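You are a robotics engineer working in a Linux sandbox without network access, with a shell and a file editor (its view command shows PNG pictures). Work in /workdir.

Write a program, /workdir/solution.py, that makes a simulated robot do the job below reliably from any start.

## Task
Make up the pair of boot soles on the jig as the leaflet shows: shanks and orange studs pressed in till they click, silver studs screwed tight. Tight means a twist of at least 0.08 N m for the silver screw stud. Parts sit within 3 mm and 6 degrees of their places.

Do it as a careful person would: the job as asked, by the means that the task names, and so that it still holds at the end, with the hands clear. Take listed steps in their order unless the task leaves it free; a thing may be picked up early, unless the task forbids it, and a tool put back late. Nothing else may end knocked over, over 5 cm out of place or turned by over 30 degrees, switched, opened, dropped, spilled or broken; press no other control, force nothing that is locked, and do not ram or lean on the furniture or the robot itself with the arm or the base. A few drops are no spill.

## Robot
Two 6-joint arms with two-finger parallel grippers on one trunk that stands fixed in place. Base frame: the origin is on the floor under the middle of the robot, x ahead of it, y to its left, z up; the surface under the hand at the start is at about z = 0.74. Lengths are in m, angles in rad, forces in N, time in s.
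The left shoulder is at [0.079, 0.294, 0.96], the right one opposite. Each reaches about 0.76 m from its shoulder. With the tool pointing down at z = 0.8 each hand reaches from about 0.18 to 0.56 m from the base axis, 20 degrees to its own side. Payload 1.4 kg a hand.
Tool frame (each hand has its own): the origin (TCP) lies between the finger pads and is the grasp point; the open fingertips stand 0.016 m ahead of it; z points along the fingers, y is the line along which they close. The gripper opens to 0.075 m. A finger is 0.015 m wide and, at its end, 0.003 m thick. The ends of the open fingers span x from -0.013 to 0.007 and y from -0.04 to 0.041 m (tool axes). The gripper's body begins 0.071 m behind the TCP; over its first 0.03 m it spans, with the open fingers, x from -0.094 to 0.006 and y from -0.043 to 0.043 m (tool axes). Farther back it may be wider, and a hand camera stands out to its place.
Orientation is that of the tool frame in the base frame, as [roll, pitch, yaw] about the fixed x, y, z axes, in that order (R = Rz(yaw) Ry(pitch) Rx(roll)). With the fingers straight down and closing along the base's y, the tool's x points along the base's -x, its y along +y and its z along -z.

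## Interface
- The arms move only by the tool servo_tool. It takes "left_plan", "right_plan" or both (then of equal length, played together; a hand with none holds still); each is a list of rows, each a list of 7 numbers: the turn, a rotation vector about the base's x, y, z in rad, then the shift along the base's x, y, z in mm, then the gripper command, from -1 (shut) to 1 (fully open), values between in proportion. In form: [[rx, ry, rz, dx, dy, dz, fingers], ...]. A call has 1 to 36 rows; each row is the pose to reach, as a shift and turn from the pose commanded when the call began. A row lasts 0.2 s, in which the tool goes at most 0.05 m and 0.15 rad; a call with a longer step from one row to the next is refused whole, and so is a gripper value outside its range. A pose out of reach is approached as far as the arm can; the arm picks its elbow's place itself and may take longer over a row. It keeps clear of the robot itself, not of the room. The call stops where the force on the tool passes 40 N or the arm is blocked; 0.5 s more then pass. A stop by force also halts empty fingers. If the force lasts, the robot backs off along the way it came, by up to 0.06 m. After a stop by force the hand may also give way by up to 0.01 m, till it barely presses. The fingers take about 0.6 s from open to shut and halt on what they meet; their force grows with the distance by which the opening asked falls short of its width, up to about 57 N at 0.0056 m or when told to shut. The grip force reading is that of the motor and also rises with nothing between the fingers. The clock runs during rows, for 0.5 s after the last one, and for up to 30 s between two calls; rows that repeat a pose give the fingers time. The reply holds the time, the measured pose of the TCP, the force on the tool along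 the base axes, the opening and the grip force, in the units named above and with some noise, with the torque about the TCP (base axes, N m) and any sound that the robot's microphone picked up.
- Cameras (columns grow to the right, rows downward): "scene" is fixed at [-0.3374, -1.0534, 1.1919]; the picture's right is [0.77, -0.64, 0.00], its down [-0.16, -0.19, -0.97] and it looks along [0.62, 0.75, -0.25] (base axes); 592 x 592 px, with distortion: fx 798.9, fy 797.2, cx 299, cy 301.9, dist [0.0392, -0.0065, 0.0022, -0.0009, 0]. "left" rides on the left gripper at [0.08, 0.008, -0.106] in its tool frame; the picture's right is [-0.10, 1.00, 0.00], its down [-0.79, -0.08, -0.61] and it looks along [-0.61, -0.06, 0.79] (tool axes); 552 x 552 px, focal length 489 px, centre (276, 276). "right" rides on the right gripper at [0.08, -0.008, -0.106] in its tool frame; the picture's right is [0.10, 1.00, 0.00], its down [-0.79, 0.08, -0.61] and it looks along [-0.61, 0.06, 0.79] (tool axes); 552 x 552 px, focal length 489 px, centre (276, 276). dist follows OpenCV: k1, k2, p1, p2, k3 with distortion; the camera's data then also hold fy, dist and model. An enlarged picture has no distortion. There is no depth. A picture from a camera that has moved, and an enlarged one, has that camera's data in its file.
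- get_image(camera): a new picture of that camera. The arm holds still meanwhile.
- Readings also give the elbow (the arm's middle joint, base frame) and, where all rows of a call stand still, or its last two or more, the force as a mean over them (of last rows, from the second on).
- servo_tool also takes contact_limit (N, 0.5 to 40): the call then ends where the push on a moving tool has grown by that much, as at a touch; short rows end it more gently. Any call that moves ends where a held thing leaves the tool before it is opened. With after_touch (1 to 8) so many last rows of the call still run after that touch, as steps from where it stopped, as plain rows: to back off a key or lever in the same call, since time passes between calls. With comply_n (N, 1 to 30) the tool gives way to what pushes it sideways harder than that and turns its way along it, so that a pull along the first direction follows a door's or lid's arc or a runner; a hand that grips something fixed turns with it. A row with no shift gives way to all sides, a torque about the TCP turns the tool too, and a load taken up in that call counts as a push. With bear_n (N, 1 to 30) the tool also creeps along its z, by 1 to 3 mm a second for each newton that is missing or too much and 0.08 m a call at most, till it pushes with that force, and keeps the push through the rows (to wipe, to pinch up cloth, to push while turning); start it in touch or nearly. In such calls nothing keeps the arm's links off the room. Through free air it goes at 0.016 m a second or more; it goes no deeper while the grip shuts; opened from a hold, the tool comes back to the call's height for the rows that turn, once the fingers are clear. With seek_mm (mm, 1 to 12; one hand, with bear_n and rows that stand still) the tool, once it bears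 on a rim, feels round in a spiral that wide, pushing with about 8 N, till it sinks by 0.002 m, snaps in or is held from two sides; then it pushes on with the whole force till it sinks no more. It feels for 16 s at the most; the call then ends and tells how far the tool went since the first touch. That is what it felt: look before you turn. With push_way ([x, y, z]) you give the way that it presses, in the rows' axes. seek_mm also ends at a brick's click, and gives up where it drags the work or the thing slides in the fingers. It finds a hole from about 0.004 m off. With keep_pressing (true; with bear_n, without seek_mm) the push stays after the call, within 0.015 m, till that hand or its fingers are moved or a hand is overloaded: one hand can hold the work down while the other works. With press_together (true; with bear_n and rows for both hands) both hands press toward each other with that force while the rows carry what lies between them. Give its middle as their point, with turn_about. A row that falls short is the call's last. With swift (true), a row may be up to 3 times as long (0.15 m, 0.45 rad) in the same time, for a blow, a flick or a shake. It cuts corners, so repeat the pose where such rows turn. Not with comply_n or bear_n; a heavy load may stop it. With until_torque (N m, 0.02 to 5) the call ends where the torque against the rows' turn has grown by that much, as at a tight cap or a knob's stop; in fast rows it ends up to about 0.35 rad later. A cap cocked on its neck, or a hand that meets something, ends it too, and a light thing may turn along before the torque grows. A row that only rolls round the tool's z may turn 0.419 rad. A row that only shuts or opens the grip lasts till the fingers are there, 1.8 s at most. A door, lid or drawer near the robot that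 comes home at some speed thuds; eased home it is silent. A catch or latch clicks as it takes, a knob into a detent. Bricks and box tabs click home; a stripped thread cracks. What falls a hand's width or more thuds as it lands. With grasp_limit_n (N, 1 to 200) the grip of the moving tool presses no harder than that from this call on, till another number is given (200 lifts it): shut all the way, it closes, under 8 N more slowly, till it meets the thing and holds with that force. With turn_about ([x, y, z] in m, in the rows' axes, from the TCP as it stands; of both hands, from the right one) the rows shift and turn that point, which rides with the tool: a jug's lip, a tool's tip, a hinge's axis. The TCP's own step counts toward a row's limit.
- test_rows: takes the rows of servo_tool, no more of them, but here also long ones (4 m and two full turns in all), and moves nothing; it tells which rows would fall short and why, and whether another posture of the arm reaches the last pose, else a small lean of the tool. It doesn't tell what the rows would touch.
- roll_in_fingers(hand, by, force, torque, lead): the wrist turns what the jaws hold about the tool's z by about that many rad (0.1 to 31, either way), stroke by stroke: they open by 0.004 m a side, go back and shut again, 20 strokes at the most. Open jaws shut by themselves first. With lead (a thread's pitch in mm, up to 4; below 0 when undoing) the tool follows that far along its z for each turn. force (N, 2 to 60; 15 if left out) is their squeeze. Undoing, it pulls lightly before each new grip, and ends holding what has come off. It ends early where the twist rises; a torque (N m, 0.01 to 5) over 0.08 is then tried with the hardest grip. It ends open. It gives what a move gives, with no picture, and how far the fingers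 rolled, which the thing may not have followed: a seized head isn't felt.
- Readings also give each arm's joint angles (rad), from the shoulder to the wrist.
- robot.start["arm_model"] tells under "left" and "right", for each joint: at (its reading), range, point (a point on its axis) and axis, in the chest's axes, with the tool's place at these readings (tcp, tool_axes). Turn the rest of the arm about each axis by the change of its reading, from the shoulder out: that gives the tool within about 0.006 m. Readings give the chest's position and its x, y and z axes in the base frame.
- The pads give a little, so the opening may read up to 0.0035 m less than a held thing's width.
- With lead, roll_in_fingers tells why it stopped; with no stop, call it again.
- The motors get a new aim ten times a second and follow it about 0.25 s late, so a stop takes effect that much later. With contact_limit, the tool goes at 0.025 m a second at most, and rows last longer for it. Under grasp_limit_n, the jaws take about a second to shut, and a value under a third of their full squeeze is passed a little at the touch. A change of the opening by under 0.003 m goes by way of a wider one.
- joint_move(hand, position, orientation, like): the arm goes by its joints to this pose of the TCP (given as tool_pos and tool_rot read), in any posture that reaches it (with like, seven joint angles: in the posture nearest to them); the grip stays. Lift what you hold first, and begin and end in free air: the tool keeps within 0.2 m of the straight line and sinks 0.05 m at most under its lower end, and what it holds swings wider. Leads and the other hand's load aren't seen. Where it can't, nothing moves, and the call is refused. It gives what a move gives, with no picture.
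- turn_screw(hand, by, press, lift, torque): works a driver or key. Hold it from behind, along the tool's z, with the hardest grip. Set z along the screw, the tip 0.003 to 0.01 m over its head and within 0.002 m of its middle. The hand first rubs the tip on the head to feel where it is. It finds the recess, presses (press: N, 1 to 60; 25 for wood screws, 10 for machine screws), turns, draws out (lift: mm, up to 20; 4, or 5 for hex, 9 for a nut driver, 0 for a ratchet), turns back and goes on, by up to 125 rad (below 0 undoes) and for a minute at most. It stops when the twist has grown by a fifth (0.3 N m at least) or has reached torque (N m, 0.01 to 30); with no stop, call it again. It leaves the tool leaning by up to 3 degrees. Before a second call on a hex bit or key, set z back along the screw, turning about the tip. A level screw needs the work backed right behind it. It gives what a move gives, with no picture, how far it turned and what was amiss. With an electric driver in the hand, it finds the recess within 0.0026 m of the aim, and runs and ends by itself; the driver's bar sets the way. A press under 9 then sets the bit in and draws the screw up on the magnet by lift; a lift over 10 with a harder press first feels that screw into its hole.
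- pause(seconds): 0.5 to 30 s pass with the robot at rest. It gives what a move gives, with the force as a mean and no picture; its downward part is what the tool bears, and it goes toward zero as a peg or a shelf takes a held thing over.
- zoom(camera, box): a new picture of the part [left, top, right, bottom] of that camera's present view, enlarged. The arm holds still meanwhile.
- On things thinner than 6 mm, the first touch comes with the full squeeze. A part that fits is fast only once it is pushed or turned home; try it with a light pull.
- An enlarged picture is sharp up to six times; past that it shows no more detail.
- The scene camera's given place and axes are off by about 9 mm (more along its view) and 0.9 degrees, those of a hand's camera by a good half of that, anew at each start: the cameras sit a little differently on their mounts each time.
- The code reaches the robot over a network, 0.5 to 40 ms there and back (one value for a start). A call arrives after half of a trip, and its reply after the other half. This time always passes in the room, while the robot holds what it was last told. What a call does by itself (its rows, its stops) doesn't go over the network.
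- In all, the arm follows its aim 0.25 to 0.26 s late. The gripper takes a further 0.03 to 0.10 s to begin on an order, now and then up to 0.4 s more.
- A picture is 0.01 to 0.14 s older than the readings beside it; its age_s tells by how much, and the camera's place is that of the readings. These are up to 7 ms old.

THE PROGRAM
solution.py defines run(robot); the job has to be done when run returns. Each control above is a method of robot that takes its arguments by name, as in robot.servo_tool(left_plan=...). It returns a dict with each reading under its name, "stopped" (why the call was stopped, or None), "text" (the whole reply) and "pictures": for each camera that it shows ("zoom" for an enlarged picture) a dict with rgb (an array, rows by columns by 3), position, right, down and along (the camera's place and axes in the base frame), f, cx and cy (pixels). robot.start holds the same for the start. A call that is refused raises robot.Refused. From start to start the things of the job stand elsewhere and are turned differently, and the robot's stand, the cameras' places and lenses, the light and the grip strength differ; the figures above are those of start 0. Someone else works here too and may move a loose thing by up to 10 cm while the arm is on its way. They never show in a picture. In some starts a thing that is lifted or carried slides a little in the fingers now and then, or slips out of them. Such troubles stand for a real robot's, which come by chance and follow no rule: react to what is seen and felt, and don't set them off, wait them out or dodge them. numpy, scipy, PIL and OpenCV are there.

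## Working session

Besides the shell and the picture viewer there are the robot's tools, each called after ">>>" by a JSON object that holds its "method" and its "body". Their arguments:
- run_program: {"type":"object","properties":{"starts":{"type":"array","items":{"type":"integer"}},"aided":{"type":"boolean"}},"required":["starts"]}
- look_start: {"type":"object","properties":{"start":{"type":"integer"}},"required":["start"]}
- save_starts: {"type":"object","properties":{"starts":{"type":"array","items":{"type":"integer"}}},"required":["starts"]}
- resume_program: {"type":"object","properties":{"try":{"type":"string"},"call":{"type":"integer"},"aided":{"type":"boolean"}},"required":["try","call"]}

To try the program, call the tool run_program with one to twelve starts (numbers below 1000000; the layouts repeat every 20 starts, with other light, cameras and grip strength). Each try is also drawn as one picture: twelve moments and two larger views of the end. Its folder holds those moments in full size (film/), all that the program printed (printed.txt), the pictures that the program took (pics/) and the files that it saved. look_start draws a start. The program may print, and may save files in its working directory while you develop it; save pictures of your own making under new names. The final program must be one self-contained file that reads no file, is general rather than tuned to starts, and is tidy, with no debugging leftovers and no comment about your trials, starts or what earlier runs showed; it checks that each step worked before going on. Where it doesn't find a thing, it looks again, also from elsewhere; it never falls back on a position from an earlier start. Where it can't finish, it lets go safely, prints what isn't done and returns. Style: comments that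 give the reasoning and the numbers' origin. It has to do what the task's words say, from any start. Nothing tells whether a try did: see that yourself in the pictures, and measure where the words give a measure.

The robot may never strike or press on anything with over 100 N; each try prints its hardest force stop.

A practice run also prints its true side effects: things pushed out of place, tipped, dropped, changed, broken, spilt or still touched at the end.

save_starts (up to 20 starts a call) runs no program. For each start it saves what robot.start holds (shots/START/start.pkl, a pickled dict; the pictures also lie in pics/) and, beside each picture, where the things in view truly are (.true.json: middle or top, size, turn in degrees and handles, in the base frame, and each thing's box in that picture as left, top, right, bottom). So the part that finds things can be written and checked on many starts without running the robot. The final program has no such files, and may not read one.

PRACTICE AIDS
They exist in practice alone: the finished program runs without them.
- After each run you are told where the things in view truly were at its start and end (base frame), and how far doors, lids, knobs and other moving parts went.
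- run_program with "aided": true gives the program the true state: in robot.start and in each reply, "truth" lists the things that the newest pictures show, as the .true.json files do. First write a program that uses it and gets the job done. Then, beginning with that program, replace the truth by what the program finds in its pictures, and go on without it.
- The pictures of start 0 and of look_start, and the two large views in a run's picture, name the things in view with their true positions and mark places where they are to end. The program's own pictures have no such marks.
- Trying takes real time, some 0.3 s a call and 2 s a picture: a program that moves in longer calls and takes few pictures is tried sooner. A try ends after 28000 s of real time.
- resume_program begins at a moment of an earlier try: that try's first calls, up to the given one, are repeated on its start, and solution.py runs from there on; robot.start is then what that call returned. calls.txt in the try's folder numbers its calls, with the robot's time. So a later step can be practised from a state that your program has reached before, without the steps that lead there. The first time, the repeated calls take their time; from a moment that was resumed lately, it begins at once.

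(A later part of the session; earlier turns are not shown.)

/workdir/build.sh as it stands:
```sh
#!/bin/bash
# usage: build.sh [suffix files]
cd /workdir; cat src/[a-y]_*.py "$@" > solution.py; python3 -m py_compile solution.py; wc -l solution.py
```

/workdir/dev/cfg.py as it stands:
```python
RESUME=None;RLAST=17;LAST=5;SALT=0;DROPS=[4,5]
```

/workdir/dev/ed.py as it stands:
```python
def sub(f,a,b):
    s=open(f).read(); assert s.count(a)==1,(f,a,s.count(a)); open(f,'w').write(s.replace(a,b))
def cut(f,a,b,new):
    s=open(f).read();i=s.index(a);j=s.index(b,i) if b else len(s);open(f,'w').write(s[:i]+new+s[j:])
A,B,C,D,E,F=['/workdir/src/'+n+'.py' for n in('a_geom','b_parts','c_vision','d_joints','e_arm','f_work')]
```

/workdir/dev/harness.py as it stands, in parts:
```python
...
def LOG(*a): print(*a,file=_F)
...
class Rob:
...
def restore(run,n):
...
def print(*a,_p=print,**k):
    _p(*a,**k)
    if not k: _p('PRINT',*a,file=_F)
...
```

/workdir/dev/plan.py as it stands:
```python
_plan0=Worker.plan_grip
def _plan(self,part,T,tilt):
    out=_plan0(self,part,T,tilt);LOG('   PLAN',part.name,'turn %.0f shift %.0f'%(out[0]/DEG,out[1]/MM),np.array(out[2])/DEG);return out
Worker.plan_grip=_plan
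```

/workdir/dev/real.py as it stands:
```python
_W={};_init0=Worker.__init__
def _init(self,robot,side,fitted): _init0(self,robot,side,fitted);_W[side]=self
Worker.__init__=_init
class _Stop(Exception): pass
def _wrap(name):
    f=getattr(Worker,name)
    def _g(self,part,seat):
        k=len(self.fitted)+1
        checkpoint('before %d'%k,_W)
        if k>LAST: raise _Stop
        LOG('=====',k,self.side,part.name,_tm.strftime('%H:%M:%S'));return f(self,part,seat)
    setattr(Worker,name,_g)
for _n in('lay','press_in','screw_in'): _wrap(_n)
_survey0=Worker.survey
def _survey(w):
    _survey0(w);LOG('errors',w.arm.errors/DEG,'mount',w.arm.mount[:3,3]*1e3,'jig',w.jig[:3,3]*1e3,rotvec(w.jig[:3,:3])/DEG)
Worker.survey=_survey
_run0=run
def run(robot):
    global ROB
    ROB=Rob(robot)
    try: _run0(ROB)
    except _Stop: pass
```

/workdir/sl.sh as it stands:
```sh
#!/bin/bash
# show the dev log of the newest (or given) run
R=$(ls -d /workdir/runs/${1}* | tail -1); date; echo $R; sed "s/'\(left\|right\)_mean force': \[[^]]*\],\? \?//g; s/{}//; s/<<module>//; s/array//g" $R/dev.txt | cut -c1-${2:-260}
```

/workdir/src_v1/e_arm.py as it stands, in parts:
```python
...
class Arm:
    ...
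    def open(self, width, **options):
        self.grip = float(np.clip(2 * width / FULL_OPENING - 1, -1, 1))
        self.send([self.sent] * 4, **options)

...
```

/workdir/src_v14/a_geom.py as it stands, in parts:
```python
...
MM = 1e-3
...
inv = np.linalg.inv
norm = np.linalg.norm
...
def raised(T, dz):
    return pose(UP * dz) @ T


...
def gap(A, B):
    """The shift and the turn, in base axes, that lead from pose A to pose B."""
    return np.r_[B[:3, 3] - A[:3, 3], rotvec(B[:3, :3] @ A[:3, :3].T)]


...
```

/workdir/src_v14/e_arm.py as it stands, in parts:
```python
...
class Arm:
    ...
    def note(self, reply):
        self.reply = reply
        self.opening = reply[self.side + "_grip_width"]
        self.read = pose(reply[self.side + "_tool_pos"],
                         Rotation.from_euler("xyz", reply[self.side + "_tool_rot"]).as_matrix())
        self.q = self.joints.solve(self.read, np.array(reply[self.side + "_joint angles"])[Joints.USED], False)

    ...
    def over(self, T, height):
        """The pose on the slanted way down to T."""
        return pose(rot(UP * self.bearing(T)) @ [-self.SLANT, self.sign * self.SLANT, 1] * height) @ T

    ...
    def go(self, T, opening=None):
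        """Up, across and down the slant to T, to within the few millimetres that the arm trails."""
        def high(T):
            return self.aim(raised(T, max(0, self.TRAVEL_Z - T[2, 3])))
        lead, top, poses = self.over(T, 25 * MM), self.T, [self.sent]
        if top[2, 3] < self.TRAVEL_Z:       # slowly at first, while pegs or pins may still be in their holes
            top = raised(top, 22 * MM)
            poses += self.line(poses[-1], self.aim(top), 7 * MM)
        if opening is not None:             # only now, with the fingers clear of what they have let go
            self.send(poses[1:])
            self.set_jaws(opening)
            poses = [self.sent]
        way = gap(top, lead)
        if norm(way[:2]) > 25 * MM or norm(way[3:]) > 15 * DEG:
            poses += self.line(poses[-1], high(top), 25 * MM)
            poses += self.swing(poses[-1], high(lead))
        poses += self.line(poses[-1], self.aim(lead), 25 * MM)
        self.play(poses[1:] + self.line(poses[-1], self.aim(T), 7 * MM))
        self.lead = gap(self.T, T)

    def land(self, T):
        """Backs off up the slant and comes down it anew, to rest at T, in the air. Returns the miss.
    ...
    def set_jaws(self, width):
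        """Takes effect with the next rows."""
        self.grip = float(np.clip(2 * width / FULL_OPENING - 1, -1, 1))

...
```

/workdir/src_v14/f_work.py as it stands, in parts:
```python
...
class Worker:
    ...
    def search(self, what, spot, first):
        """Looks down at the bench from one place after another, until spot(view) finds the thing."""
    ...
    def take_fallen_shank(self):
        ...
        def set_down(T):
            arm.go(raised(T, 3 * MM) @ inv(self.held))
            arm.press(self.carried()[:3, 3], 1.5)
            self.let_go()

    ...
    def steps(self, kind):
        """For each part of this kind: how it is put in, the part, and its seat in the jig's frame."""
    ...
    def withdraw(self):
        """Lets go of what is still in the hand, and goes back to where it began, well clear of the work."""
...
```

```bash
cd /workdir; ./sl.sh 049_start40 200 | sed -n '/TEST/,$p' | head -90
```

```text
PRINT TEST: let go at [563.9 -119.8 818.1]
PRINT Trying again: the right arm was stopped: the held thing left the tool.
#118 t=218.1  right go<search<locate  (3, ([0.2, -1.7, 17.0])) -> [569.1 -120.7 838.0] F [1.2, -0.1, -0.2] M [0.03, -0.05, -0.02] w 0.0 44.2   0.9s
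#119 t=222.1  right go<search<locate  (15, ([-136.0, -198.6, 56.9])) -> [433.5 -320.8 901.5] F [-0.5, -0.1, 1.0] M [-0.05, 0.01, 0.01] w 0.0753 0.2   2.4s
#120 pic 42 right ['search', 'locate'] 1.3s
   fit fits_on share 0.86 n 66 x [1.4 0.2 -0.0 -0.0 0.0 -1.7 -1.0] doubt [0.5 0.4 0.5 0.1 0.1 0.5] T [539.0 -148.5 752.5] [-0.0 0.0 -1.7]
   fit fits_on share 0.99 n 74 x [0.4 0.1 -0.1 0.0 0.0 -1.6 -0.4] doubt [0.4 0.4 0.5 0.1 0.1 0.4] T [547.6 -139.4 739.4] [0.0 0.0 -1.6]
   fit fits_on share 0.87 n 65 x [1.9 -0.1 -0.0 -0.0 0.0 -1.8 -1.4] doubt [0.4 0.4 0.5 0.1 0.1 0.5] T [533.7 -154.1 760.5] [-0.0 0.0 -1.8]
   fit fits_on share 1.00 n 37 x [-0.0 -0.0 -0.0 -0.0 0.0 0.2 -0.1 0.0] doubt [0.3 0.2 0.5 0.1 0.1 4.9] T [485.1 -334.5 752.5] [-0.0 0.0 0.2]
   fit fits_on share 1.00 n 37 x [-0.0 -0.0 -0.0 -0.0 0.0 0.1 -0.1 0.0] doubt [0.3 0.2 0.5 0.1 0.1 4.9] T [481.7 -284.6 752.5] [-0.0 0.0 0.1]
   fit fits_on share 1.00 n 34 x [0.2 -0.0 -0.0 -0.0 -0.0 0.0 -0.2 0.0] doubt [0.4 0.2 0.5 0.1 0.1 4.9] T [529.9 -331.6 752.5] [-0.0 -0.0 0.0]
   fit fits_on share 1.00 n 34 x [0.0 0.0 -0.0 0.0 -0.0 0.1 -0.2 0.0] doubt [0.4 0.2 0.5 0.1 0.1 4.9] T [526.6 -281.8 752.5] [0.0 -0.0 0.1]
   fit fits_on share 0.83 n 101 x [-1.8 0.6 -0.0 -0.0 0.0 1.7 -0.2 0.0 -0.1 0.2] doubt [0.2 0.1 0.5 0.1 0.1 1.6] T [439.9 -337.5 752.5] [-0.0 0.0 1.7]
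   fit fits_on share 0.83 n 104 x [-1.5 1.2 -0.0 -0.0 0.0 -14.0 -0.1 -0.0 -0.1 0.1] doubt [0.2 0.1 0.5 0.1 0.1 1.6] T [439.9 -337.4 752.5] [-0.0 0.0 6.0]
   fit fits_on share 0.69 n 76 x [-1.2 1.8 0.0 0.0 0.0 7.7 0.0 -0.0 -0.0 0.3] doubt [0.2 0.2 0.5 0.1 0.1 2.5] T [439.6 -337.4 752.5] [0.0 0.0 47.7]
   fit fits_on share 0.85 n 106 x [-1.5 -0.2 0.0 0.0 0.0 -2.5 -0.1 0.1 -0.1 0.2] doubt [0.2 0.1 0.5 0.1 0.1 1.6] T [436.6 -287.5 752.5] [0.0 0.0 3.5]
   fit fits_on share 0.67 n 73 x [-1.8 0.4 0.0 0.0 0.0 -3.7 -0.0 -0.0 -0.0 0.3] doubt [0.2 0.1 0.5 0.1 0.1 2.3] T [436.3 -287.6 752.5] [-0.0 0.0 22.3]
   fit fits_on share 0.79 n 99 x [-1.4 0.9 0.0 0.0 -0.0 10.8 -0.1 0.1 -0.1 0.3] doubt [0.2 0.1 0.5 0.1 0.1 1.9] T [436.4 -287.5 752.5] [0.0 -0.0 56.8]
   fit fits_on share 0.51 n 29 x [-2.1 0.6 -0.0 -0.0 0.0 -2.4 0.1 -0.1 0.0 0.1] doubt [0.8 0.4 0.5 0.1 0.1 3.7] T [592.1 -100.4 752.5] [-0.0 -0.0 9.6]
   fit fits_on share 0.40 n 28 x [-0.9 -0.3 -0.0 -0.0 -0.0 1.1 0.0 -0.0 -0.0 0.0] doubt [0.8 0.3 0.5 0.1 0.1 3.9] T [593.7 -101.3 752.5] [-0.0 -0.0 33.1]
   fit fits_on share 0.44 n 27 x [1.6 -2.1 0.1 -0.0 0.0 1.4 0.1 -0.1 0.0 0.0] doubt [0.8 0.6 0.5 0.1 0.1 3.8] T [596.9 -100.6 752.6] [-0.0 0.0 53.4]
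   PLAN fallen shank turn 0 shift 0 [25.0 0.0 0.0]
#121 t=226.2  right go<take<take_fallen_shank  (13, ([111.5, 171.0, -114.8])) -> [541.5 -148.7 784.8] F [-1.3, -0.6, 0.1] M [-0.01, 0.01, 0.07] w 0.0315 0.1   2.3s
#122 pic 43 right ['see_loose', 'take'] 1.0s
   fit see_loose share 0.95 n 125 x [0.7 0.8 -0.6 0.1 0.1 -0.2 -1.0] doubt [0.8 0.1 0.7 0.3 0.3 0.2] T [548.2 -138.6 738.9] [0.1 0.1 -1.7]
#123 t=228.7  right land<take<take_fallen_shank  (9, ([7.7, 10.7, -21.7])) -> [550.8 -136.7 763.6] F [-0.7, -0.4, 0.4] M [0.04, 0.06, 0.01] w 0.0315 0.1   1.7s
   LAND lead [1.9 -0.1 -1.0] [-0.1 -0.6 -0.1] off [2.0 0.7 0.5] [-0.1 0.1 -0.0]
#124 pic 44 right ['see_loose', 'take'] 0.9s
   fit see_loose share 0.96 n 133 x [0.6 -0.1 -0.3 0.0 0.2 0.1 -0.3] doubt [0.8 0.1 0.6 0.3 0.2 0.1] T [548.8 -138.8 738.6] [0.1 0.3 -1.7]
#125 t=229.9  right press<take<take_fallen_shank  (3, ([-7.1, -2.7, -8.9])) -> [548.6 -138.9 759.1] F [-5.2, -2.2, 2.9] M [0.06, -0.01, -0.03] w 0.0315 0.1   0.7s
   PRESS (2,)  moved [-2.8 -1.4 -4.4] [-0.4 0.5 -0.1]
#126 pic 45 right ['see_loose', 'take'] 0.9s
   fit see_loose share 0.95 n 130 x [-1.0 -1.0 -0.1 0.0 0.3 -0.0 -0.5] doubt [0.3 0.1 0.2 0.3 0.2 0.1] T [547.7 -139.7 738.6] [0.1 0.6 -1.7]
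#127 t=232.5  right land<settle<take  (10, ([5.7, 1.7, 6.7])) -> [550.3 -138.8 761.5] F [-1.6, -0.2, -0.2] M [0.03, 0.01, 0.04] w 0.0315 0.0   1.5s
   LAND lead [1.2 0.5 -1.2] [0.1 -0.3 -0.1] off [1.3 -1.1 0.2] [-0.3 -0.5 -0.0]
#128 t=235.1  right land<settle<take  (10, ([-0.9, 0.4, -0.1])) -> [549.7 -138.8 761.3] F [-1.3, -1.2, 0.2] M [-0.02, 0.0, 0.05] w 0.0315 0.0   1.5s
   LAND lead [0.8 1.1 -1.2] [0.2 -0.3 -0.0] off [0.7 -0.9 0.1] [-0.1 -0.1 -0.1]
#129 t=236.4  right jaws<take<take_fallen_shank  (3, ([0.0, 0.0, 0.0])) -> [550.4 -138.4 759.7] F [-1.5, 0.0, 0.1] M [-0.03, -0.03, -0.03] w 0.0128 56.9   1.7s
#130 t=241.2  right go<set_down<take_fallen_shank  (21, ([-197.0, -164.7, 2.5])) -> [350.4 -300.9 762.8] F [-1.8, -0.6, 0.2] M [0.04, 0.03, 0.03] w 0.0128 57.1   4.0s
#131 t=245.6  right press<set_down<take_fallen_shank  (19, ([193.0, 163.3, -6.5])) -> [538.4 -150.8 765.3] F [-4.5, -2.5, 1.9] M [-0.14, 0.08, -0.02] w 0.0128 57.3   7.9s
   PRESS (1.5,)  moved [188.7 147.2 1.6] [-2.9 1.9 -2.3]
#132 t=246.9  right jaws<let_go<set_down  (3, ([0.0, 0.0, 0.0])) -> [545.8 -142.2 760.1] F [-1.0, -1.1, -0.1] M [-0.08, -0.02, 0.0] w 0.0257 0.1   1.2s
#133 t=248.3  right go<take_fallen_shank<once  (4, ([0.0, -3.7, 26.2])) -> [545.6 -142.6 776.9] F [0.4, -0.8, -1.2] M [-0.05, -0.05, 0.03] w 0.0257 0.0   1.3s
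#134 t=254.2  right go<take_fallen_shank<once  (26, ([-199.9, -155.0, 3.0])) -> [344.8 -299.2 786.0] F [-0.6, -2.2, 0.4] M [0.03, -0.06, 0.06] w 0.0751 0.0   4.4s
#135 pic 46 right ['take_fallen_shank', 'once'] 0.9s
   fit take_fallen_shank share 0.00 n 0 x [0.0 0.0 0.0 0.0 0.0 0.0 0.0 0.0 0.0] doubt [5.0 5.0 5.0 2.0 2.0 5.0] T [350.0 -300.0 748.1] [-180.0 -0.0 -0.0]
#136 t=257.0  right go<take_fallen_shank<once  (11, ([4.3, 4.8, -15.1])) -> [350.7 -295.1 772.0] F [0.3, 0.4, 1.1] M [-0.04, 0.02, 0.01] w 0.0751 0.0   1.9s
#137 pic 47 right ['see_loose', 'take_fallen_shank'] 0.9s
   fit see_loose share 0.00 n 0 x [0.0 0.0 0.0 0.0 0.0 0.0 0.0 0.0 0.0] doubt [4.0 4.0 4.0 1.0 1.0 2.0] T [350.0 -300.0 748.1] [-180.0 -0.0 -0.0]
PRINT Trying again: the shank is no longer where it was seen.
#138 t=258.4  right go<search<locate  (4, ([0.7, -2.7, 24.0])) -> [351.5 -295.2 791.8] F [2.7, 2.0, -3.5] M [0.04, -0.06, 0.01] w 0.0751 0.1   0.9s
#139 t=263.8  right go<search<locate  (24, ([131.9, -23.1, 104.7])) -> [480.6 -319.7 899.4] F [-1.3, -0.5, -0.4] M [0.0, 0.03, 0.06] w 0.0751 0.1   3.3s
#140 pic 48 right ['search', 'locate'] 1.2s
   fit fits_on share 0.89 n 66 x [-0.7 0.3 -0.0 0.0 0.0 3.6 -1.0] doubt [0.4 0.4 0.5 0.1 0.1 0.5] T [535.0 -157.1 752.5] [-0.0 0.0 177.6]
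   fit fits_on share 1.00 n 73 x [-0.0 0.1 -0.1 0.0 0.0 -2.2 -0.4] doubt [0.4 0.3 0.5 0.1 0.1 0.5] T [543.6 -148.6 739.4] [0.0 0.0 -2.2]
   fit fits_on share 0.89 n 67 x [-0.3 0.4 -0.0 0.0 0.0 3.6 -1.5] doubt [0.4 0.4 0.5 0.1 0.1 0.5] T [529.9 -162.3 760.5] [-0.0 0.0 177.6]
   fit fits_on share 1.00 n 35 x [0.0 0.1 -0.0 -0.0 0.0 0.1 -0.1 0.0] doubt [0.4 0.2 0.5 0.1 0.1 4.8] T [550.1 -308.8 752.5] [-0.0 0.0 0.1]
   fit fits_on share 1.00 n 35 x [0.1 -0.1 -0.0 -0.0 -0.0 -0.1 -0.1 0.0] doubt [0.4 0.2 0.5 0.1 0.1 4.8] T [559.5 -260.4 752.5] [-0.0 -0.0 -0.1]
   fit fits_on share 1.00 n 32 x [0.2 -0.1 -0.0 -0.0 0.0 0.1 -0.2 0.0] doubt [0.5 0.2 0.5 0.1 0.1 4.9] T [594.2 -318.0 752.5] [-0.0 0.0 0.1]
   fit fits_on share 1.00 n 29 x [0.1 0.0 -0.0 0.0 0.0 0.1 -0.1 0.0] doubt [0.5 0.2 0.5 0.1 0.1 4.9] T [603.4 -268.5 752.5] [0.0 0.0 0.1]
   fit fits_on share 0.86 n 99 x [-1.0 1.5 0.0 0.0 -0.0 -2.5 -0.1 0.2 -0.0 0.1] doubt [0.2 0.2 0.5 0.1 0.1 1.7] T [505.3 -300.7 752.5] [0.0 -0.0 51.5]
   fit fits_on share 0.72 n 74 x [-0.2 2.1 0.0 -0.0 0.0 -5.2 -0.0 0.1 -0.0 0.2] doubt [0.2 0.2 0.5 0.1 0.1 2.6] T [505.0 -300.4 752.5] [-0.0 0.0 68.8]
   fit fits_on share 0.81 n 95 x [0.3 1.9 0.0 -0.0 -0.0 10.4 -0.1 0.2 -0.1 0.1] doubt [0.1 0.3 0.5 0.1 0.1 2.0] T [505.2 -300.7 752.5] [0.0 -0.0 104.4]
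   fit fits_on share 0.73 n 82 x [-1.9 -0.6 0.1 -0.0 -0.0 -7.4 0.0 0.2 0.0 0.3] doubt [0.3 0.2 0.5 0.1 0.1 1.9] T [514.6 -251.8 752.6] [-0.0 -0.0 -7.4]
   fit fits_on share 0.55 n 61 x [-2.7 -0.2 0.0 -0.0 0.0 3.6 0.1 -0.1 -0.0 0.3] doubt [0.3 0.2 0.5 0.1 0.1 2.4] T [514.1 -252.3 752.5] [-0.0 0.0 23.6]
   fit fits_on share 0.75 n 84 x [-1.9 0.8 0.1 -0.0 0.0 4.7 -0.1 0.2 0.1 0.3] doubt [0.3 0.1 0.5 0.1 0.1 2.1] T [514.6 -251.8 752.6] [-0.0 -0.0 44.7]
   fit fits_on share 0.58 n 34 x [-1.2 0.8 -0.0 0.0 0.0 -2.8 -0.0 -0.0 -0.0 0.1] doubt [0.8 0.4 0.5 0.1 0.1 3.7] T [637.4 -99.6 752.5] [0.0 0.0 15.2]
   fit fits_on share 0.34 n 25 x [2.6 -2.0 0.1 -0.0 -0.0 2.2 -0.0 0.0 0.0 0.0] doubt [0.8 0.3 0.5 0.1 0.1 4.4] T [642.0 -100.0 752.6] [-0.0 -0.0 40.2]
   fit fits_on share 0.55 n 29 x [0.0 1.1 0.0 -0.0 0.0 1.1 0.1 -0.1 0.0 0.0] doubt [0.8 0.7 0.5 0.1 0.1 3.4] T [637.8 -99.4 752.5] [-0.0 0.0 59.1]
   PLAN fallen shank turn 0 shift 0 [25.0 0.0 0.0]
#141 t=267.7  right go<take<take_fallen_shank  (13, ([57.7, 161.8, -114.8])) -> [541.3 -155.8 787.3] F [0.4, -0.5, 0.6] M [0.02, 0.0, 0.05] w 0.0314 0.1   1.7s
#142 pic 49 right ['see_loose', 'take'] 0.8s
   fit see_loose share 0.95 n 130 x [0.7 0.0 -0.8 0.0 0.2 -0.1 -0.6] doubt [0.7 0.1 0.7 0.3 0.3 0.1] T [544.3 -148.6 738.7] [0.0 0.2 -2.3]
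#143 t=270.2  right land<take<take_fallen_shank  (9, ([4.0, 7.7, -24.5])) -> [543.2 -150.2 760.7] F [-1.0, -0.4, 0.6] M [0.01, 0.05, 0.0] w 0.0314 0.1   1.3s
   LAND lead [0.4 0.4 -2.1] [-0.4 -0.2 -0.3] off [-2.6 -1.4 -2.0] [0.0 0.4 -0.1]
#144 pic 50 right ['see_loose', 'take'] 0.8s
   fit see_loose share 0.94 n 126 x [0.3 -0.0 -0.1 0.0 0.1 0.0 -0.3] doubt [0.8 0.1 0.6 0.3 0.2 0.1] T [544.6 -148.6 738.6] [0.0 0.3 -2.2]
#145 t=271.4  right press<take<take_fallen_shank  (3, ([-6.7, -1.5, -8.2])) -> [543.0 -149.7 758.9] F [-0.6, -0.9, 1.9] M [0.08, 0.0, 0.04] w 0.0314 0.1   0.7s
   PRESS (2,)  moved [-0.0 0.5 -1.8] [-0.1 0.2 0.2]
#146 pic 51 right ['see_loose', 'take'] 0.8s
   fit see_loose share 0.94 n 127 x [-1.3 0.0 -0.0 0.0 0.2 0.1 -0.6] doubt [0.3 0.1 0.2 0.3 0.2 0.1] T [543.3 -148.5 738.6] [0.1 0.5 -2.1]
#147 t=274.0  right land<settle<take  (10, ([7.0, 2.8, 7.8])) -> [544.7 -148.9 760.2] F [-0.3, -1.1, 0.3] M [-0.01, 0.0, 0.02] w 0.0314 0.1   1.4s
   LAND lead [0.3 1.0 -1.5] [-0.3 -0.1 -0.2] off [0.1 -1.0 -1.0] [-0.3 -0.1 -0.1]
#148 t=275.3  right jaws<take<take_fallen_shank  (3, ([0.0, 0.0, 0.0])) -> [545.0 -148.4 760.1] F [-1.0, -1.0, -0.1] M [0.0, 0.02, 0.0] w 0.0128 57.0   0.8s
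#149 t=280.1  right go<set_down<take_fallen_shank  (21, ([-192.7, -154.3, 3.9])) -> [350.4 -302.5 762.8] F [-0.2, -0.2, 0.7] M [0.03, 0.03, 0.04] w 0.0128 57.1   3.2s
#150 t=284.5  right press<set_down<take_fallen_shank  (19, ([188.7, 153.0, -7.9])) -> [516.7 -173.3 761.5] F [-7.6, -0.3, 13.0] M [-0.81, 0.55, -0.14] w 0.0128 56.7   4.9s
   PRESS (1.5,)  moved [166.3 127.3 -1.7] [-5.9 5.6 -2.8]
#151 t=285.6  right jaws<let_go<set_down  (3, ([0.0, 0.0, 0.0])) -> [535.2 -158.9 759.7] F [-2.6, -2.0, 4.7] M [0.02, 0.05, 0.07] w 0.0255 0.0   0.7s
#152 t=287.1  right go<take_fallen_shank<once  (5, ([-5.3, -10.2, 26.7])) -> [535.2 -160.9 777.6] F [6.9, 2.9, -2.3] M [-0.04, 0.04, -0.01] w 0.0256 0.0   1.0s
#153 t=293.0  right go<take_fallen_shank<once  (26, ([-189.3, -138.3, 3.4])) -> [345.4 -299.2 785.7] F [-1.1, -0.8, 0.2] M [-0.01, 0.04, 0.04] w 0.0752 0.0   3.8s
```

View /workdir/runs/049_start40/film.png

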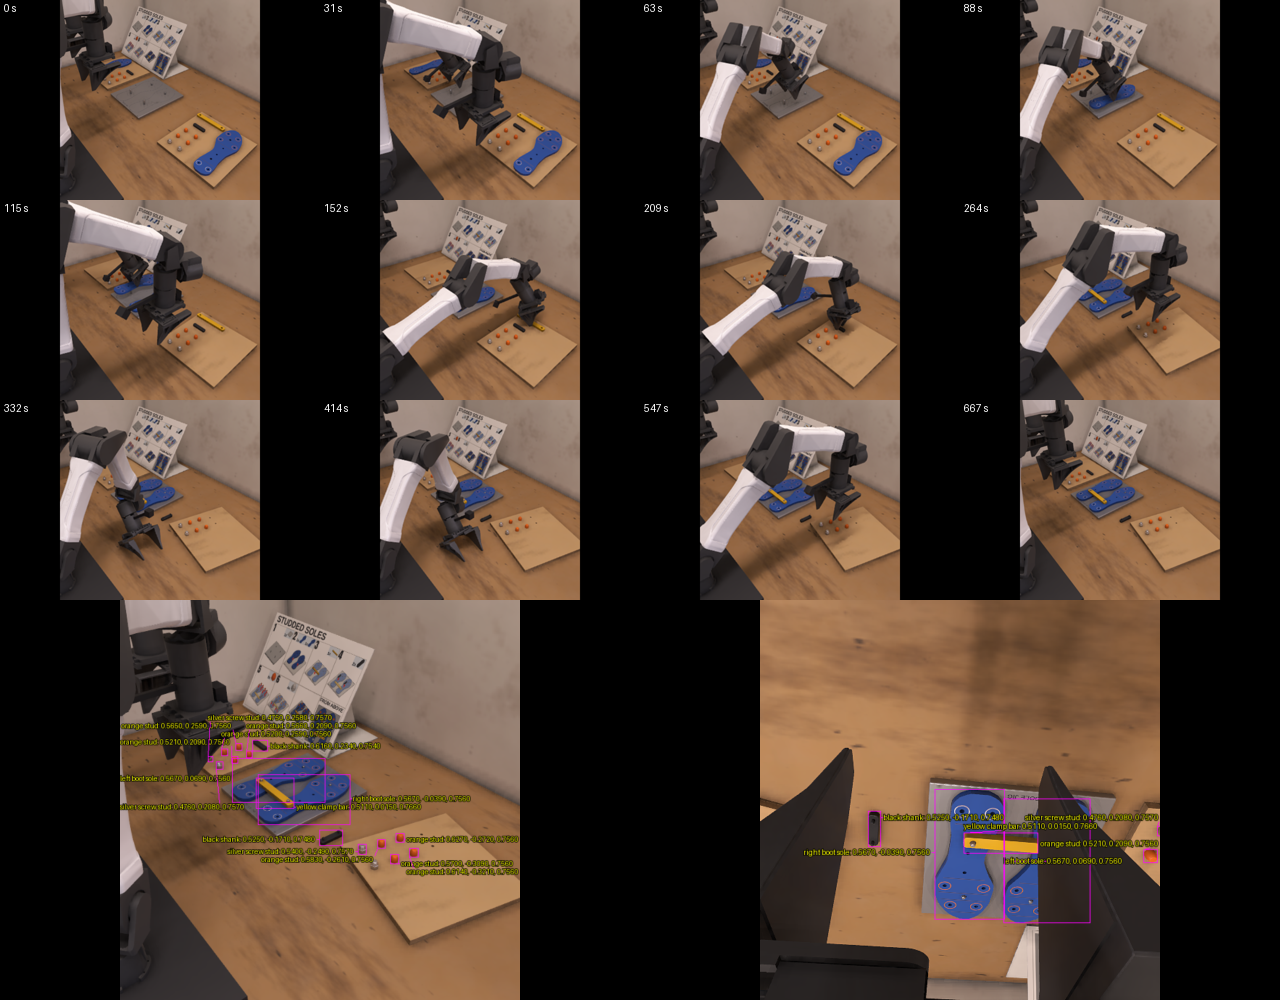

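```bash
cd /workdir; ./sl.sh 049_start41 190 | sed -n '/TEST/,$p' | grep -v 'fits_on' | sed -n 1,75p | cut -c1-190; echo; ./sl.sh 049_start42 190 | sed -n '/TEST/,$p' | sed -n 1,22p
```

```text
PRINT TEST: let go at [548.6 95.0 820.9]
PRINT Trying again: the left arm was stopped: the held thing left the tool.
#199 t=309.8  left go<search<locate  (4, ([0.3, 1.0, 23.3])) -> [549.8 86.8 836.4] F [-2.7, 1.3, -1.4] M [-0.01, -0.08, -0.01] w 0.0003 42.6   0.8s
#200 t=313.5  left go<search<locate  (13, ([-80.9, 138.9, 55.8])) -> [470.4 226.8 902.0] F [0.2, -0.2, 1.0] M [-0.05, 0.03, -0.04] w 0.0751 0.1   1.8s
#201 pic 75 left ['search', 'locate'] 0.8s
#202 t=316.9  left go<search<locate  (10, ([-36.6, -52.7, 0.5])) -> [433.3 173.0 902.5] F [0.3, 0.0, 0.3] M [-0.03, 0.01, -0.02] w 0.0751 0.0   1.7s
#203 pic 76 left ['search', 'locate'] 0.8s
#204 t=320.4  left go<search<locate  (11, ([2.4, 121.3, -0.8])) -> [435.6 294.9 901.2] F [-0.7, 0.0, 0.3] M [0.02, 0.06, 0.01] w 0.0751 0.1   1.7s
#205 pic 77 left ['search', 'locate'] 0.8s
   PLAN fallen shank turn 180 shift 0 [25.0 -0.0 -0.0]
#206 t=324.9  left go<take<take_fallen_shank  (13, ([106.3, -162.3, -98.3])) -> [540.1 132.2 802.5] F [-2.0, 0.3, -0.2] M [-0.01, 0.06, -0.02] w 0.0315 0.0   1.8s
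#207 pic 78 left ['see_loose', 'take'] 1.2s
   fit see_loose share 0.90 n 104 x [5.0 -4.0 -4.8 -5.2 -3.6 2.1 -1.1] doubt [3.4 0.5 2.5 2.0 1.2 0.4] T [551.4 127.6 751.8] [-4.0 -0.3 1.4]
#208 pic 79 left ['see_loose', 'take'] 0.6s
   fit see_loose share 0.90 n 104 x [0.1 -0.0 -0.1 -0.0 -0.0 -0.0 -1.0] doubt [0.9 0.1 0.8 0.3 0.3 0.2] T [551.6 127.6 751.7] [-4.0 -0.3 1.4]
#209 t=327.7  left land<take<take_fallen_shank  (10, ([10.1, -13.9, -27.3])) -> [550.9 118.9 775.3] F [-1.2, 1.1, 0.7] M [0.0, 0.03, 0.02] w 0.0315 0.0   1.2s
   LAND lead [1.8 -1.1 -1.6] [0.0 -0.5 0.1] off [0.5 0.8 0.1] [-0.1 0.2 0.0]
#210 pic 80 left ['see_loose', 'take'] 0.8s
   fit see_loose share 0.88 n 103 x [1.1 0.1 -0.4 0.0 0.2 -0.1 -0.3] doubt [1.0 0.1 0.6 0.3 0.2 0.2] T [552.6 127.7 751.3] [-4.0 -0.1 1.2]
#211 t=330.1  left land<settle<take  (9, ([0.6, -0.2, -2.0])) -> [551.3 118.9 774.2] F [-2.1, 1.2, 1.1] M [-0.02, 0.05, 0.02] w 0.0315 0.0   1.8s
   LAND lead [1.9 -1.4 -2.2] [0.0 -0.5 -0.1] off [-0.1 0.5 0.9] [0.0 -0.0 0.3]
#212 t=331.7  left jaws<take<take_fallen_shank  (3, ([0.0, 0.0, 0.0])) -> [551.4 119.0 773.7] F [0.0, -0.1, 0.1] M [0.03, 0.06, -0.05] w 0.013 56.0   2.7s
#213 t=336.5  left go<set_down<take_fallen_shank  (21, ([-200.1, 176.6, -7.3])) -> [352.5 293.7 764.9] F [-0.3, -0.1, -0.2] M [-0.02, 0.03, -0.06] w 0.013 56.2   4.7s
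#214 t=341.1  left press<set_down<take_fallen_shank  (20, ([196.3, -175.0, 3.1])) -> [463.3 182.4 766.6] F [-12.7, 7.2, 12.3] M [0.35, 0.04, 0.18] w 0.013 55.7   6.5s
   PRESS (1.5,)  moved [114.8 -109.1 4.2] [14.3 19.3 2.9]
#215 t=342.5  left jaws<let_go<set_down  (3, ([0.0, 0.0, 0.0])) -> [490.2 154.7 765.5] F [-11.9, 4.2, 8.5] M [0.3, 0.15, 0.04] w 0.0265 2.8   1.9s
#216 t=345.2  left go<take_fallen_shank<once  (11, ([-58.5, 36.4, 20.2])) -> [488.9 154.7 783.5] F [-2.0, -0.2, 0.1] M [-0.05, -0.04, 0.01] w 0.0258 0.0   4.5s
#217 t=350.7  left go<take_fallen_shank<once  (24, ([-148.9, 137.6, -9.5])) -> [341.8 293.4 778.5] F [-0.3, -0.5, 0.1] M [0.03, 0.01, -0.02] w 0.0752 0.1   3.5s
#218 pic 81 left ['take_fallen_shank', 'once'] 1.0s
   fit take_fallen_shank share 0.00 n 0 x [0.0 0.0 0.0 0.0 0.0 0.0 0.0 0.0 0.0] doubt [5.0 5.0 5.0 2.0 2.0 5.0] T [350.0 300.0 748.1] [180.0 0.0 0.0]
#219 t=353.6  left go<take_fallen_shank<once  (11, ([4.1, -4.7, -15.1])) -> [345.4 289.6 764.8] F [0.0, 0.9, 0.6] M [0.02, 0.01, -0.02] w 0.0752 0.0   1.9s
#220 pic 82 left ['see_loose', 'take_fallen_shank'] 0.8s
   fit see_loose share 0.00 n 0 x [0.0 0.0 0.0 0.0 0.0 0.0 0.0 0.0 0.0] doubt [4.0 4.0 4.0 1.0 1.0 2.0] T [350.0 300.0 748.1] [180.0 0.0 0.0]
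PRINT Trying again: the shank is no longer where it was seen.
#221 t=355.0  left go<search<locate  (4, ([0.1, 2.0, 23.9])) -> [346.7 289.8 785.1] F [-0.1, -0.3, -0.8] M [-0.01, -0.01, 0.01] w 0.0752 0.1   1.0s
#222 t=360.7  left go<search<locate  (25, ([174.8, -65.2, 113.4])) -> [521.1 226.5 903.8] F [-0.1, 0.8, 0.1] M [0.0, 0.06, -0.04] w 0.0752 0.0   3.4s
#223 pic 83 left ['search', 'locate'] 1.4s
#224 t=364.0  left go<search<locate  (10, ([13.1, -52.5, 0.1])) -> [533.4 172.9 903.8] F [-0.8, -0.3, 0.8] M [-0.05, 0.02, -0.05] w 0.0752 0.0   1.6s
#225 pic 84 left ['search', 'locate'] 0.9s
#226 t=367.6  left go<search<locate  (11, ([2.2, 121.2, -0.1])) -> [535.8 294.8 903.4] F [0.5, -0.2, 1.1] M [0.0, 0.02, -0.01] w 0.0752 0.0   1.9s
#227 pic 85 left ['search', 'locate'] 0.9s
#228 t=372.6  left go<search<locate  (12, ([-102.4, -121.3, -0.4])) -> [433.8 173.8 902.8] F [-1.0, -0.1, 0.2] M [0.03, 0.03, -0.04] w 0.0752 0.1   2.3s
#229 pic 86 left ['search', 'locate'] 0.8s
   PLAN fallen shank turn 180 shift 0 [25.0 -0.0 -0.0]
#230 t=377.8  left go<take<take_fallen_shank  (12, ([16.0, 14.7, -103.6])) -> [447.6 187.6 797.1] F [-0.7, 0.6, 0.0] M [-0.01, 0.04, -0.02] w 0.0319 0.0   2.4s
#231 pic 87 left ['see_loose', 'take'] 0.8s
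   fit see_loose share 0.65 n 79 x [-7.1 2.8 -2.5 -0.0 -0.1 1.5 -0.1] doubt [0.9 0.1 0.8 0.3 0.3 0.3] T [447.1 190.6 750.0] [-0.1 -0.1 -9.5]
#232 t=380.3  left land<take<take_fallen_shank  (9, ([-0.5, -5.4, -24.0])) -> [446.4 182.4 772.2] F [-2.5, 0.7, 0.5] M [0.0, -0.02, -0.02] w 0.0319 0.1   1.2s
   LAND lead [2.2 -0.5 -0.2] [-0.0 -0.4 0.1] off [-0.7 -0.0 -0.9] [0.1 0.3 -0.0]
#233 pic 88 left ['see_loose', 'take'] 1.2s
   fit see_loose share 0.47 n 56 x [-1.8 -0.7 -0.6 -0.0 -0.0 0.2 -0.1] doubt [1.0 0.1 0.7 0.3 0.3 0.3] T [445.2 190.1 749.4] [-0.1 -0.2 -9.3]
#234 t=381.5  left press<take<take_fallen_shank  (3, ([-6.3, 2.5, -5.8])) -> [444.9 182.9 768.8] F [0.0, -0.5, 0.4] M [-0.02, -0.01, -0.02] w 0.0319 0.0   0.6s
   PRESS (2,)  moved [-1.6 0.1 -3.3] [0.4 0.2 0.1]
#235 pic 89 left ['see_loose', 'take'] 0.7s
   fit see_loose share 0.47 n 56 x [-0.8 0.1 -0.0 -0.0 -0.0 -0.1 -0.0] doubt [0.4 0.1 0.2 0.3 0.3 0.3] T [444.4 190.4 749.5] [-0.1 -0.2 -9.4]
#236 t=384.1  left land<settle<take  (10, ([3.9, -2.9, 4.3])) -> [445.6 183.1 771.5] F [-1.4, 0.2, 1.0] M [0.01, -0.01, -0.06] w 0.0319 0.0   1.3s
   LAND lead [1.7 -1.4 -0.4] [-0.1 -0.2 0.2] off [0.9 1.5 0.4] [0.1 -0.3 -0.1]
#237 t=386.7  left land<settle<take  (10, ([-0.7, -0.7, -0.3])) -> [443.6 181.2 770.6] F [-1.7, 0.1, 0.3] M [0.01, 0.01, 0.02] w 0.0319 0.1   1.4s
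   LAND lead [2.0 -0.9 -0.2] [-0.1 -0.2 0.2] off [-0.5 -0.8 -0.5] [0.1 -0.0 -0.1]
#238 t=388.1  left jaws<take<take_fallen_shank  (3, ([0.0, 0.0, 0.0])) -> [446.8 180.3 771.4] F [-1.1, 0.6, 1.3] M [-0.02, 0.0, -0.03] w 0.0002 43.1   0.8s
#239 t=389.4  left jaws<take<take_fallen_shank  (3, ([0.0, 0.0, 0.0])) -> [447.0 180.6 771.4] F [0.7, 1.0, 0.9] M [-0.02, 0.02, -0.01] w 0.0313 0.0   0.7s
PRINT Trying again: the fallen shank let the fingers close to 0 mm.
#240 t=390.8  left go<search<locate  (4, ([1.5, 0.6, 23.0])) -> [445.8 181.3 789.5] F [-0.2, -1.0, -2.1] M [0.0, -0.06, 0.01] w 0.0313 0.1   0.7s
#241 t=394.0  left go<search<locate  (13, ([73.3, 43.8, 106.8])) -> [520.6 225.7 903.9] F [-0.4, 0.5, 0.9] M [0.01, 0.06, 0.0] w 0.0748 0.0   1.4s
#242 pic 90 left ['search', 'locate'] 0.8s
#243 t=397.4  left go<search<locate  (10, ([13.1, -52.5, 0.1])) -> [533.3 172.0 903.8] F [-0.4, 0.4, 0.5] M [0.01, 0.01, -0.01] w 0.0748 0.2   1.4s
#244 pic 91 left ['search', 'locate'] 0.9s
#245 t=400.9  left go<search<locate  (11, ([2.2, 121.2, -0.1])) -> [535.8 294.9 903.1] F [-0.9, 0.3, -0.1] M [0.0, 0.01, 0.03] w 0.0748 0.1   1.4s
#246 pic 92 left ['search', 'locate'] 1.2s
#247 t=406.3  left go<search<locate  (12, ([-102.4, -121.3, -0.4])) -> [433.4 173.4 902.7] F [0.7, -0.1, -0.3] M [-0.03, -0.01, 0.03] w 0.0748 0.1   2.1s
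#248 pic 93 left ['search', 'locate'] 0.8s
   PLAN fallen shank turn 180 shift 0 [25.0 -0.0 -0.0]
#249 t=411.2  left go<take<take_fallen_shank  (10, ([-2.6, 17.9, -99.4])) -> [430.9 189.5 802.5] F [-0.1, -0.2, 0.0] M [0.0, 0.03, -0.03] w 0.0313 0.0   1.9s
#250 pic 94 left ['see_loose', 'take'] 0.8s
   fit see_loose share 0.66 n 79 x [-3.7 2.6 -4.9 0.8 -5.1 -1.6 -0.2] doubt [3.4 0.3 2.5 1.5 1.1 0.3] T [428.6 192.7 754.3] [-1.5 9.7 -8.0]

PRINT TEST: let go at [544.6 100.9 821.4]
PRINT Trying again: the left arm was stopped: the held thing left the tool.
#200 t=318.6  left go<search<locate  (3, ([-1.5, 1.0, 18.1])) -> [547.8 95.4 838.0] F [-2.3, 0.9, -1.2] M [-0.03, -0.04, 0.03] w 0.0 39.6   0.8s
#201 t=322.4  left go<search<locate  (13, ([-80.4, 140.1, 54.3])) -> [469.1 235.3 901.5] F [3.3, -0.4, 0.4] M [0.02, 0.06, 0.0] w 0.0751 0.0   2.1s
#202 pic 74 left ['search', 'locate'] 0.8s
   fit fits_on share 1.00 n 38 x [-0.0 -0.0 -0.0 -0.0 0.0 -0.1 -0.2 0.0] doubt [0.3 0.2 0.5 0.1 0.1 4.8] T [507.9 268.8 752.5] [-0.0 0.0 -0.1]
   fit fits_on share 1.00 n 37 x [0.5 -0.5 0.0 0.0 -0.0 -0.2 -0.1 0.0] doubt [0.3 0.2 0.5 0.1 0.1 4.7] T [514.3 219.1 752.5] [0.0 -0.0 -0.2]
   fit fits_on share 1.00 n 35 x [0.0 -0.1 -0.0 -0.0 0.0 -0.2 -0.2 0.0] doubt [0.4 0.2 0.5 0.1 0.1 4.9] T [552.5 274.4 752.5] [-0.0 0.0 -0.2]
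   fit fits_on share 1.00 n 34 x [0.6 -0.4 0.0 -0.0 -0.0 -0.0 -0.2 0.0] doubt [0.4 0.2 0.5 0.1 0.1 4.8] T [559.0 224.8 752.5] [-0.0 -0.0 -0.0]
   fit fits_on share 0.84 n 96 x [-1.6 0.1 0.0 0.0 -0.0 -4.1 -0.1 0.2 0.1 0.2] doubt [0.2 0.1 0.5 0.1 0.1 1.5] T [462.9 263.0 752.5] [0.0 -0.0 7.9]
   fit fits_on share 0.62 n 79 x [-1.2 1.0 -0.0 -0.0 0.0 -7.0 -0.1 0.0 -0.1 0.2] doubt [0.2 0.1 0.5 0.1 0.1 2.2] T [462.9 263.4 752.5] [-0.0 0.0 25.0]
   fit fits_on share 0.83 n 107 x [-1.1 1.1 0.1 -0.0 0.0 10.6 0.0 0.2 -0.0 0.2] doubt [0.2 0.1 0.5 0.1 0.1 1.7] T [462.9 263.0 752.6] [-0.0 0.0 62.6]
   fit fits_on share 0.69 n 85 x [-1.4 1.1 -0.0 -0.0 -0.0 0.4 -0.1 -0.0 -0.0 0.0] doubt [0.2 0.1 0.5 0.1 0.1 1.7] T [469.1 213.6 752.5] [-0.0 -0.0 6.4]
   fit fits_on share 0.69 n 84 x [-0.6 2.1 -0.0 0.0 -0.0 -2.7 -0.0 -0.1 -0.0 0.2] doubt [0.2 0.2 0.5 0.1 0.1 2.1] T [469.1 214.3 752.5] [0.0 -0.0 23.3]
   fit fits_on share 0.67 n 81 x [-0.4 2.3 -0.0 0.0 0.0 3.6 -0.0 -0.1 -0.2 0.2] doubt [0.1 0.2 0.5 0.1 0.1 2.4] T [468.7 214.0 752.5] [0.0 0.0 49.6]
   fit fits_on share 0.55 n 36 x [3.1 -0.4 0.0 -0.0 0.0 2.8 0.0 -0.0 0.0 0.1] doubt [0.4 0.8 0.5 0.1 0.1 3.6] T [665.3 134.5 752.5] [-0.0 0.0 56.8]
   fit fits_on share 0.62 n 39 x [3.3 -2.1 0.0 -0.0 0.0 -3.0 -0.1 0.0 -0.0 0.0] doubt [0.3 0.8 0.5 0.1 0.1 3.7] T [666.1 134.8 752.5] [-0.0 0.0 71.0]
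   fit fits_on share 0.38 n 19 x [1.2 -2.5 0.0 0.0 0.0 0.4 -0.0 0.0 -0.0 0.0] doubt [0.5 0.8 0.5 0.1 0.1 4.1] T [665.7 133.6 752.5] [0.0 0.0 94.4]
#203 t=325.8  left go<search<locate  (10, ([-33.7, -59.7, 0.5])) -> [435.1 175.4 902.0] F [0.8, -0.5, 0.2] M [0.01, 0.01, -0.02] w 0.0751 0.1   1.8s
#204 pic 75 left ['search', 'locate'] 1.3s
   fit fits_on share 1.00 n 31 x [0.0 0.1 -0.0 -0.0 -0.0 -0.1 -0.1 0.0] doubt [0.4 0.2 0.5 0.1 0.1 4.8] T [507.0 269.2 752.5] [-0.0 -0.0 -0.1]
   fit fits_on share 1.00 n 35 x [0.1 -0.0 -0.0 0.0 0.0 -0.2 -0.1 0.0] doubt [0.4 0.2 0.5 0.1 0.1 4.9] T [513.4 219.6 752.5] [0.0 0.0 -0.2]
```

```bash
cd /workdir; cat > /tmp/e.py <<'EOF'
exec(open('dev/ed.py').read())
sub(E,"        self.lead = gap(self.T, T)\n","        self.lead, self.rest = gap(self.T, T), self.sent\n")
sub(F,"""            arm.go(raised(T, 3 * MM) @ inv(self.held))
""","""            arm.go(arm.over(T @ inv(self.held), 12 * MM))
            arm.land(raised(T, 2 * MM) @ inv(self.held))
""")
EOF
python3 /tmp/e.py
cat > dev/res2.py <<'EOF'
def run(robot):
    global ROB
    import glob,re
    ROB=Rob(robot)
    best=[]
    for f in glob.glob(f'/workdir/runs/{RUN}*/dev.txt'):
        s=open(f).read();m=re.search(r'let go at \[(.*?)\]',s)
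        if not m: continue
        p=np.array(m.group(1).split(),float)/1e3;before=s[:m.start()]
        k,side,name=re.findall(r'===== (\d+) (\w+) (.*?) \d\d:',before)[-1]
        ck=re.findall(r'CHECKPOINT before \d+ (\d+)',before)[-1]
        best.append((norm(p-np.array(ROB.start[side+'_tool_pos'])),f.split('/')[-2],int(ck),side,name))
    d,r,ck,side,name=min(best);LOG('RESUME',d,r,ck,side,name)
    W=restore(r,ck);_W.update(W)
    for w in W.values(): w.arm.note(ROB.start);w.arm.sent=w.arm.rest=w.arm.read;w.arm.set_jaws(w.arm.opening);w.loose=[];w.fitted=W['right'].fitted
    w=W[side];put,part,seat=w.steps('sole' if 'sole' in name else name)[0]
    w.part=part;w.parked=False
    try: put(part,seat);print('done');w.part=None
    except Trouble as t: print('FAILED',t)
    w.withdraw()
EOF
echo 'RESUME=None;RLAST=17;LAST=17;SALT=0;RUN="049"' > dev/cfg.py
./build.sh dev/harness.py dev/cfg.py dev/real.py dev/plan.py dev/res2.py; for s in 40 41 42 43; do grep -B1 TEST runs/049_start$s/dev.txt | cut -c1-120; done; sed -n 115,119p runs/049_start40/calls.txt | cut -c1-150
```

```text
1783 solution.py
#117 t=216.9  right send<go<enter  (3, array([0.0, 0.0, 0.0])) -> [568.9 -119.6 819.9] F [0.3, 0.0, -0.9] M [0.01, 0.02,
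PRINT TEST: let go at [563.9 -119.8 818.1]
#198 t=308.5  left send<go<enter  (3, array([0.0, 0.0, 0.0])) -> [550.8 85.5 821.6] F [0.1, 0.2, 0.1] M [-0.05, 0.02, -0
PRINT TEST: let go at [548.6 95.0 820.9]
#199 t=317.4  left send<go<enter  (3, array([0.0, 0.0, 0.0])) -> [549.2 93.7 822.4] F [-0.3, 0.6, 0.2] M [-0.01, -0.02, 
PRINT TEST: let go at [544.6 100.9 821.4]
#127 t=231.5  right send<go<enter  (3, array([0.0, 0.0, 0.0])) -> [554.6 -80.0 826.1] F [-1.1, -0.3, 0.4] M [-0.02, 0.0,
PRINT TEST: let go at [558.1 -76.4 826.1]
115 214.3 s servo_tool
116 215.6 s servo_tool
117 216.9 s servo_tool
118 218.1 s servo_tool
119 222.1 s servo_tool
```

>>> {"method": "resume_program", "body": {"try": "049_start40", "call": 117}}

```text
start 40: the program ran to its end; ended at 1051 s after 463 calls; force stops 2, the hardest at 40 N; side effects: none; picture: runs/050_start40/film.png
truly, at the start (base frame, m): left boot sole middle [0.575, 0.362, 0.757], turned -92.0 degrees; right boot sole middle [0.552, -0.437, 0.757], turned -84.0 degrees; yellow clamp bar middle [0.645, -0.313, 0.758], turned -86.0 degrees; black shank middle [0.616, 0.234, 0.754], turned 0.0 degrees; orange stud middle [0.521, 0.209, 0.756], turned -90.0 degrees; orange stud middle [0.52, 0.259, 0.756], turned -90.0 degrees; orange stud middle [0.566, 0.209, 0.756], turned -90.0 degrees; orange stud middle [0.565, 0.259, 0.756], turned -90.0 degrees; silver screw stud middle [0.476, 0.208, 0.757], turned -90.0 degrees; silver screw stud middle [0.475, 0.258, 0.757], turned -90.0 degrees; black shank middle [0.584, -0.306, 0.754], turned 4.0 degrees; orange stud middle [0.488, -0.288, 0.756], turned -86.0 degrees; orange stud middle [0.491, -0.337, 0.756], turned -86.0 degrees; orange stud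 middle [0.533, -0.285, 0.756], turned -86.0 degrees; orange stud middle [0.536, -0.335, 0.756], turned -86.0 degrees; silver screw stud middle [0.443, -0.29, 0.757], turned -86.0 degrees
truly, at the end (base frame, m): left boot sole middle [0.567, 0.069, 0.756], turned -90.0 degrees; right boot sole middle [0.567, -0.039, 0.756], turned -90.0 degrees; yellow clamp bar middle [0.511, 0.015, 0.766], turned 90.0 degrees; black shank middle [0.616, 0.234, 0.754], turned 0.0 degrees; orange stud middle [0.521, 0.209, 0.756], turned -90.0 degrees; orange stud middle [0.52, 0.259, 0.756], turned -90.0 degrees; orange stud middle [0.566, 0.209, 0.756], turned -90.0 degrees; orange stud middle [0.565, 0.259, 0.756], turned -90.0 degrees; silver screw stud middle [0.476, 0.208, 0.757], turned -90.0 degrees; black shank middle [0.357, -0.304, 0.748], turned -90.0 degrees; orange stud middle [0.488, -0.288, 0.756], turned -86.0 degrees; orange stud middle [0.491, -0.337, 0.756], turned -86.0 degrees; orange stud middle [0.533, -0.285, 0.756], turned -86.0 degrees; orange stud middle [0.536, -0.335, 0.756], turned -86.0 degrees; silver screw stud middle [0.443, -0.29, 0.757], turned -86.0 degrees; silver screw stud middle [0.446, -0.34, 0.757], turned -86.0 degrees
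Trying again: the shank is no longer where it was seen.
Trying again: the fingers missed the ends of the shank.
Trying again: the shank is no longer where it was seen.
Trying again: the fingers missed the ends of the shank.
Trying again: the shank is no longer where it was seen.
Trying again: the fingers missed the ends of the shank.
Trying again: the fingers missed the ends of the shank.
Trying again: the fingers missed the ends of the shank.
Trying again: the fingers missed the ends of the shank.
Trying again: the fallen shank is no longer where it was seen.
Trying again: the fingers missed the ends of the shank.
FAILED the shank is no longer where it was seen
```

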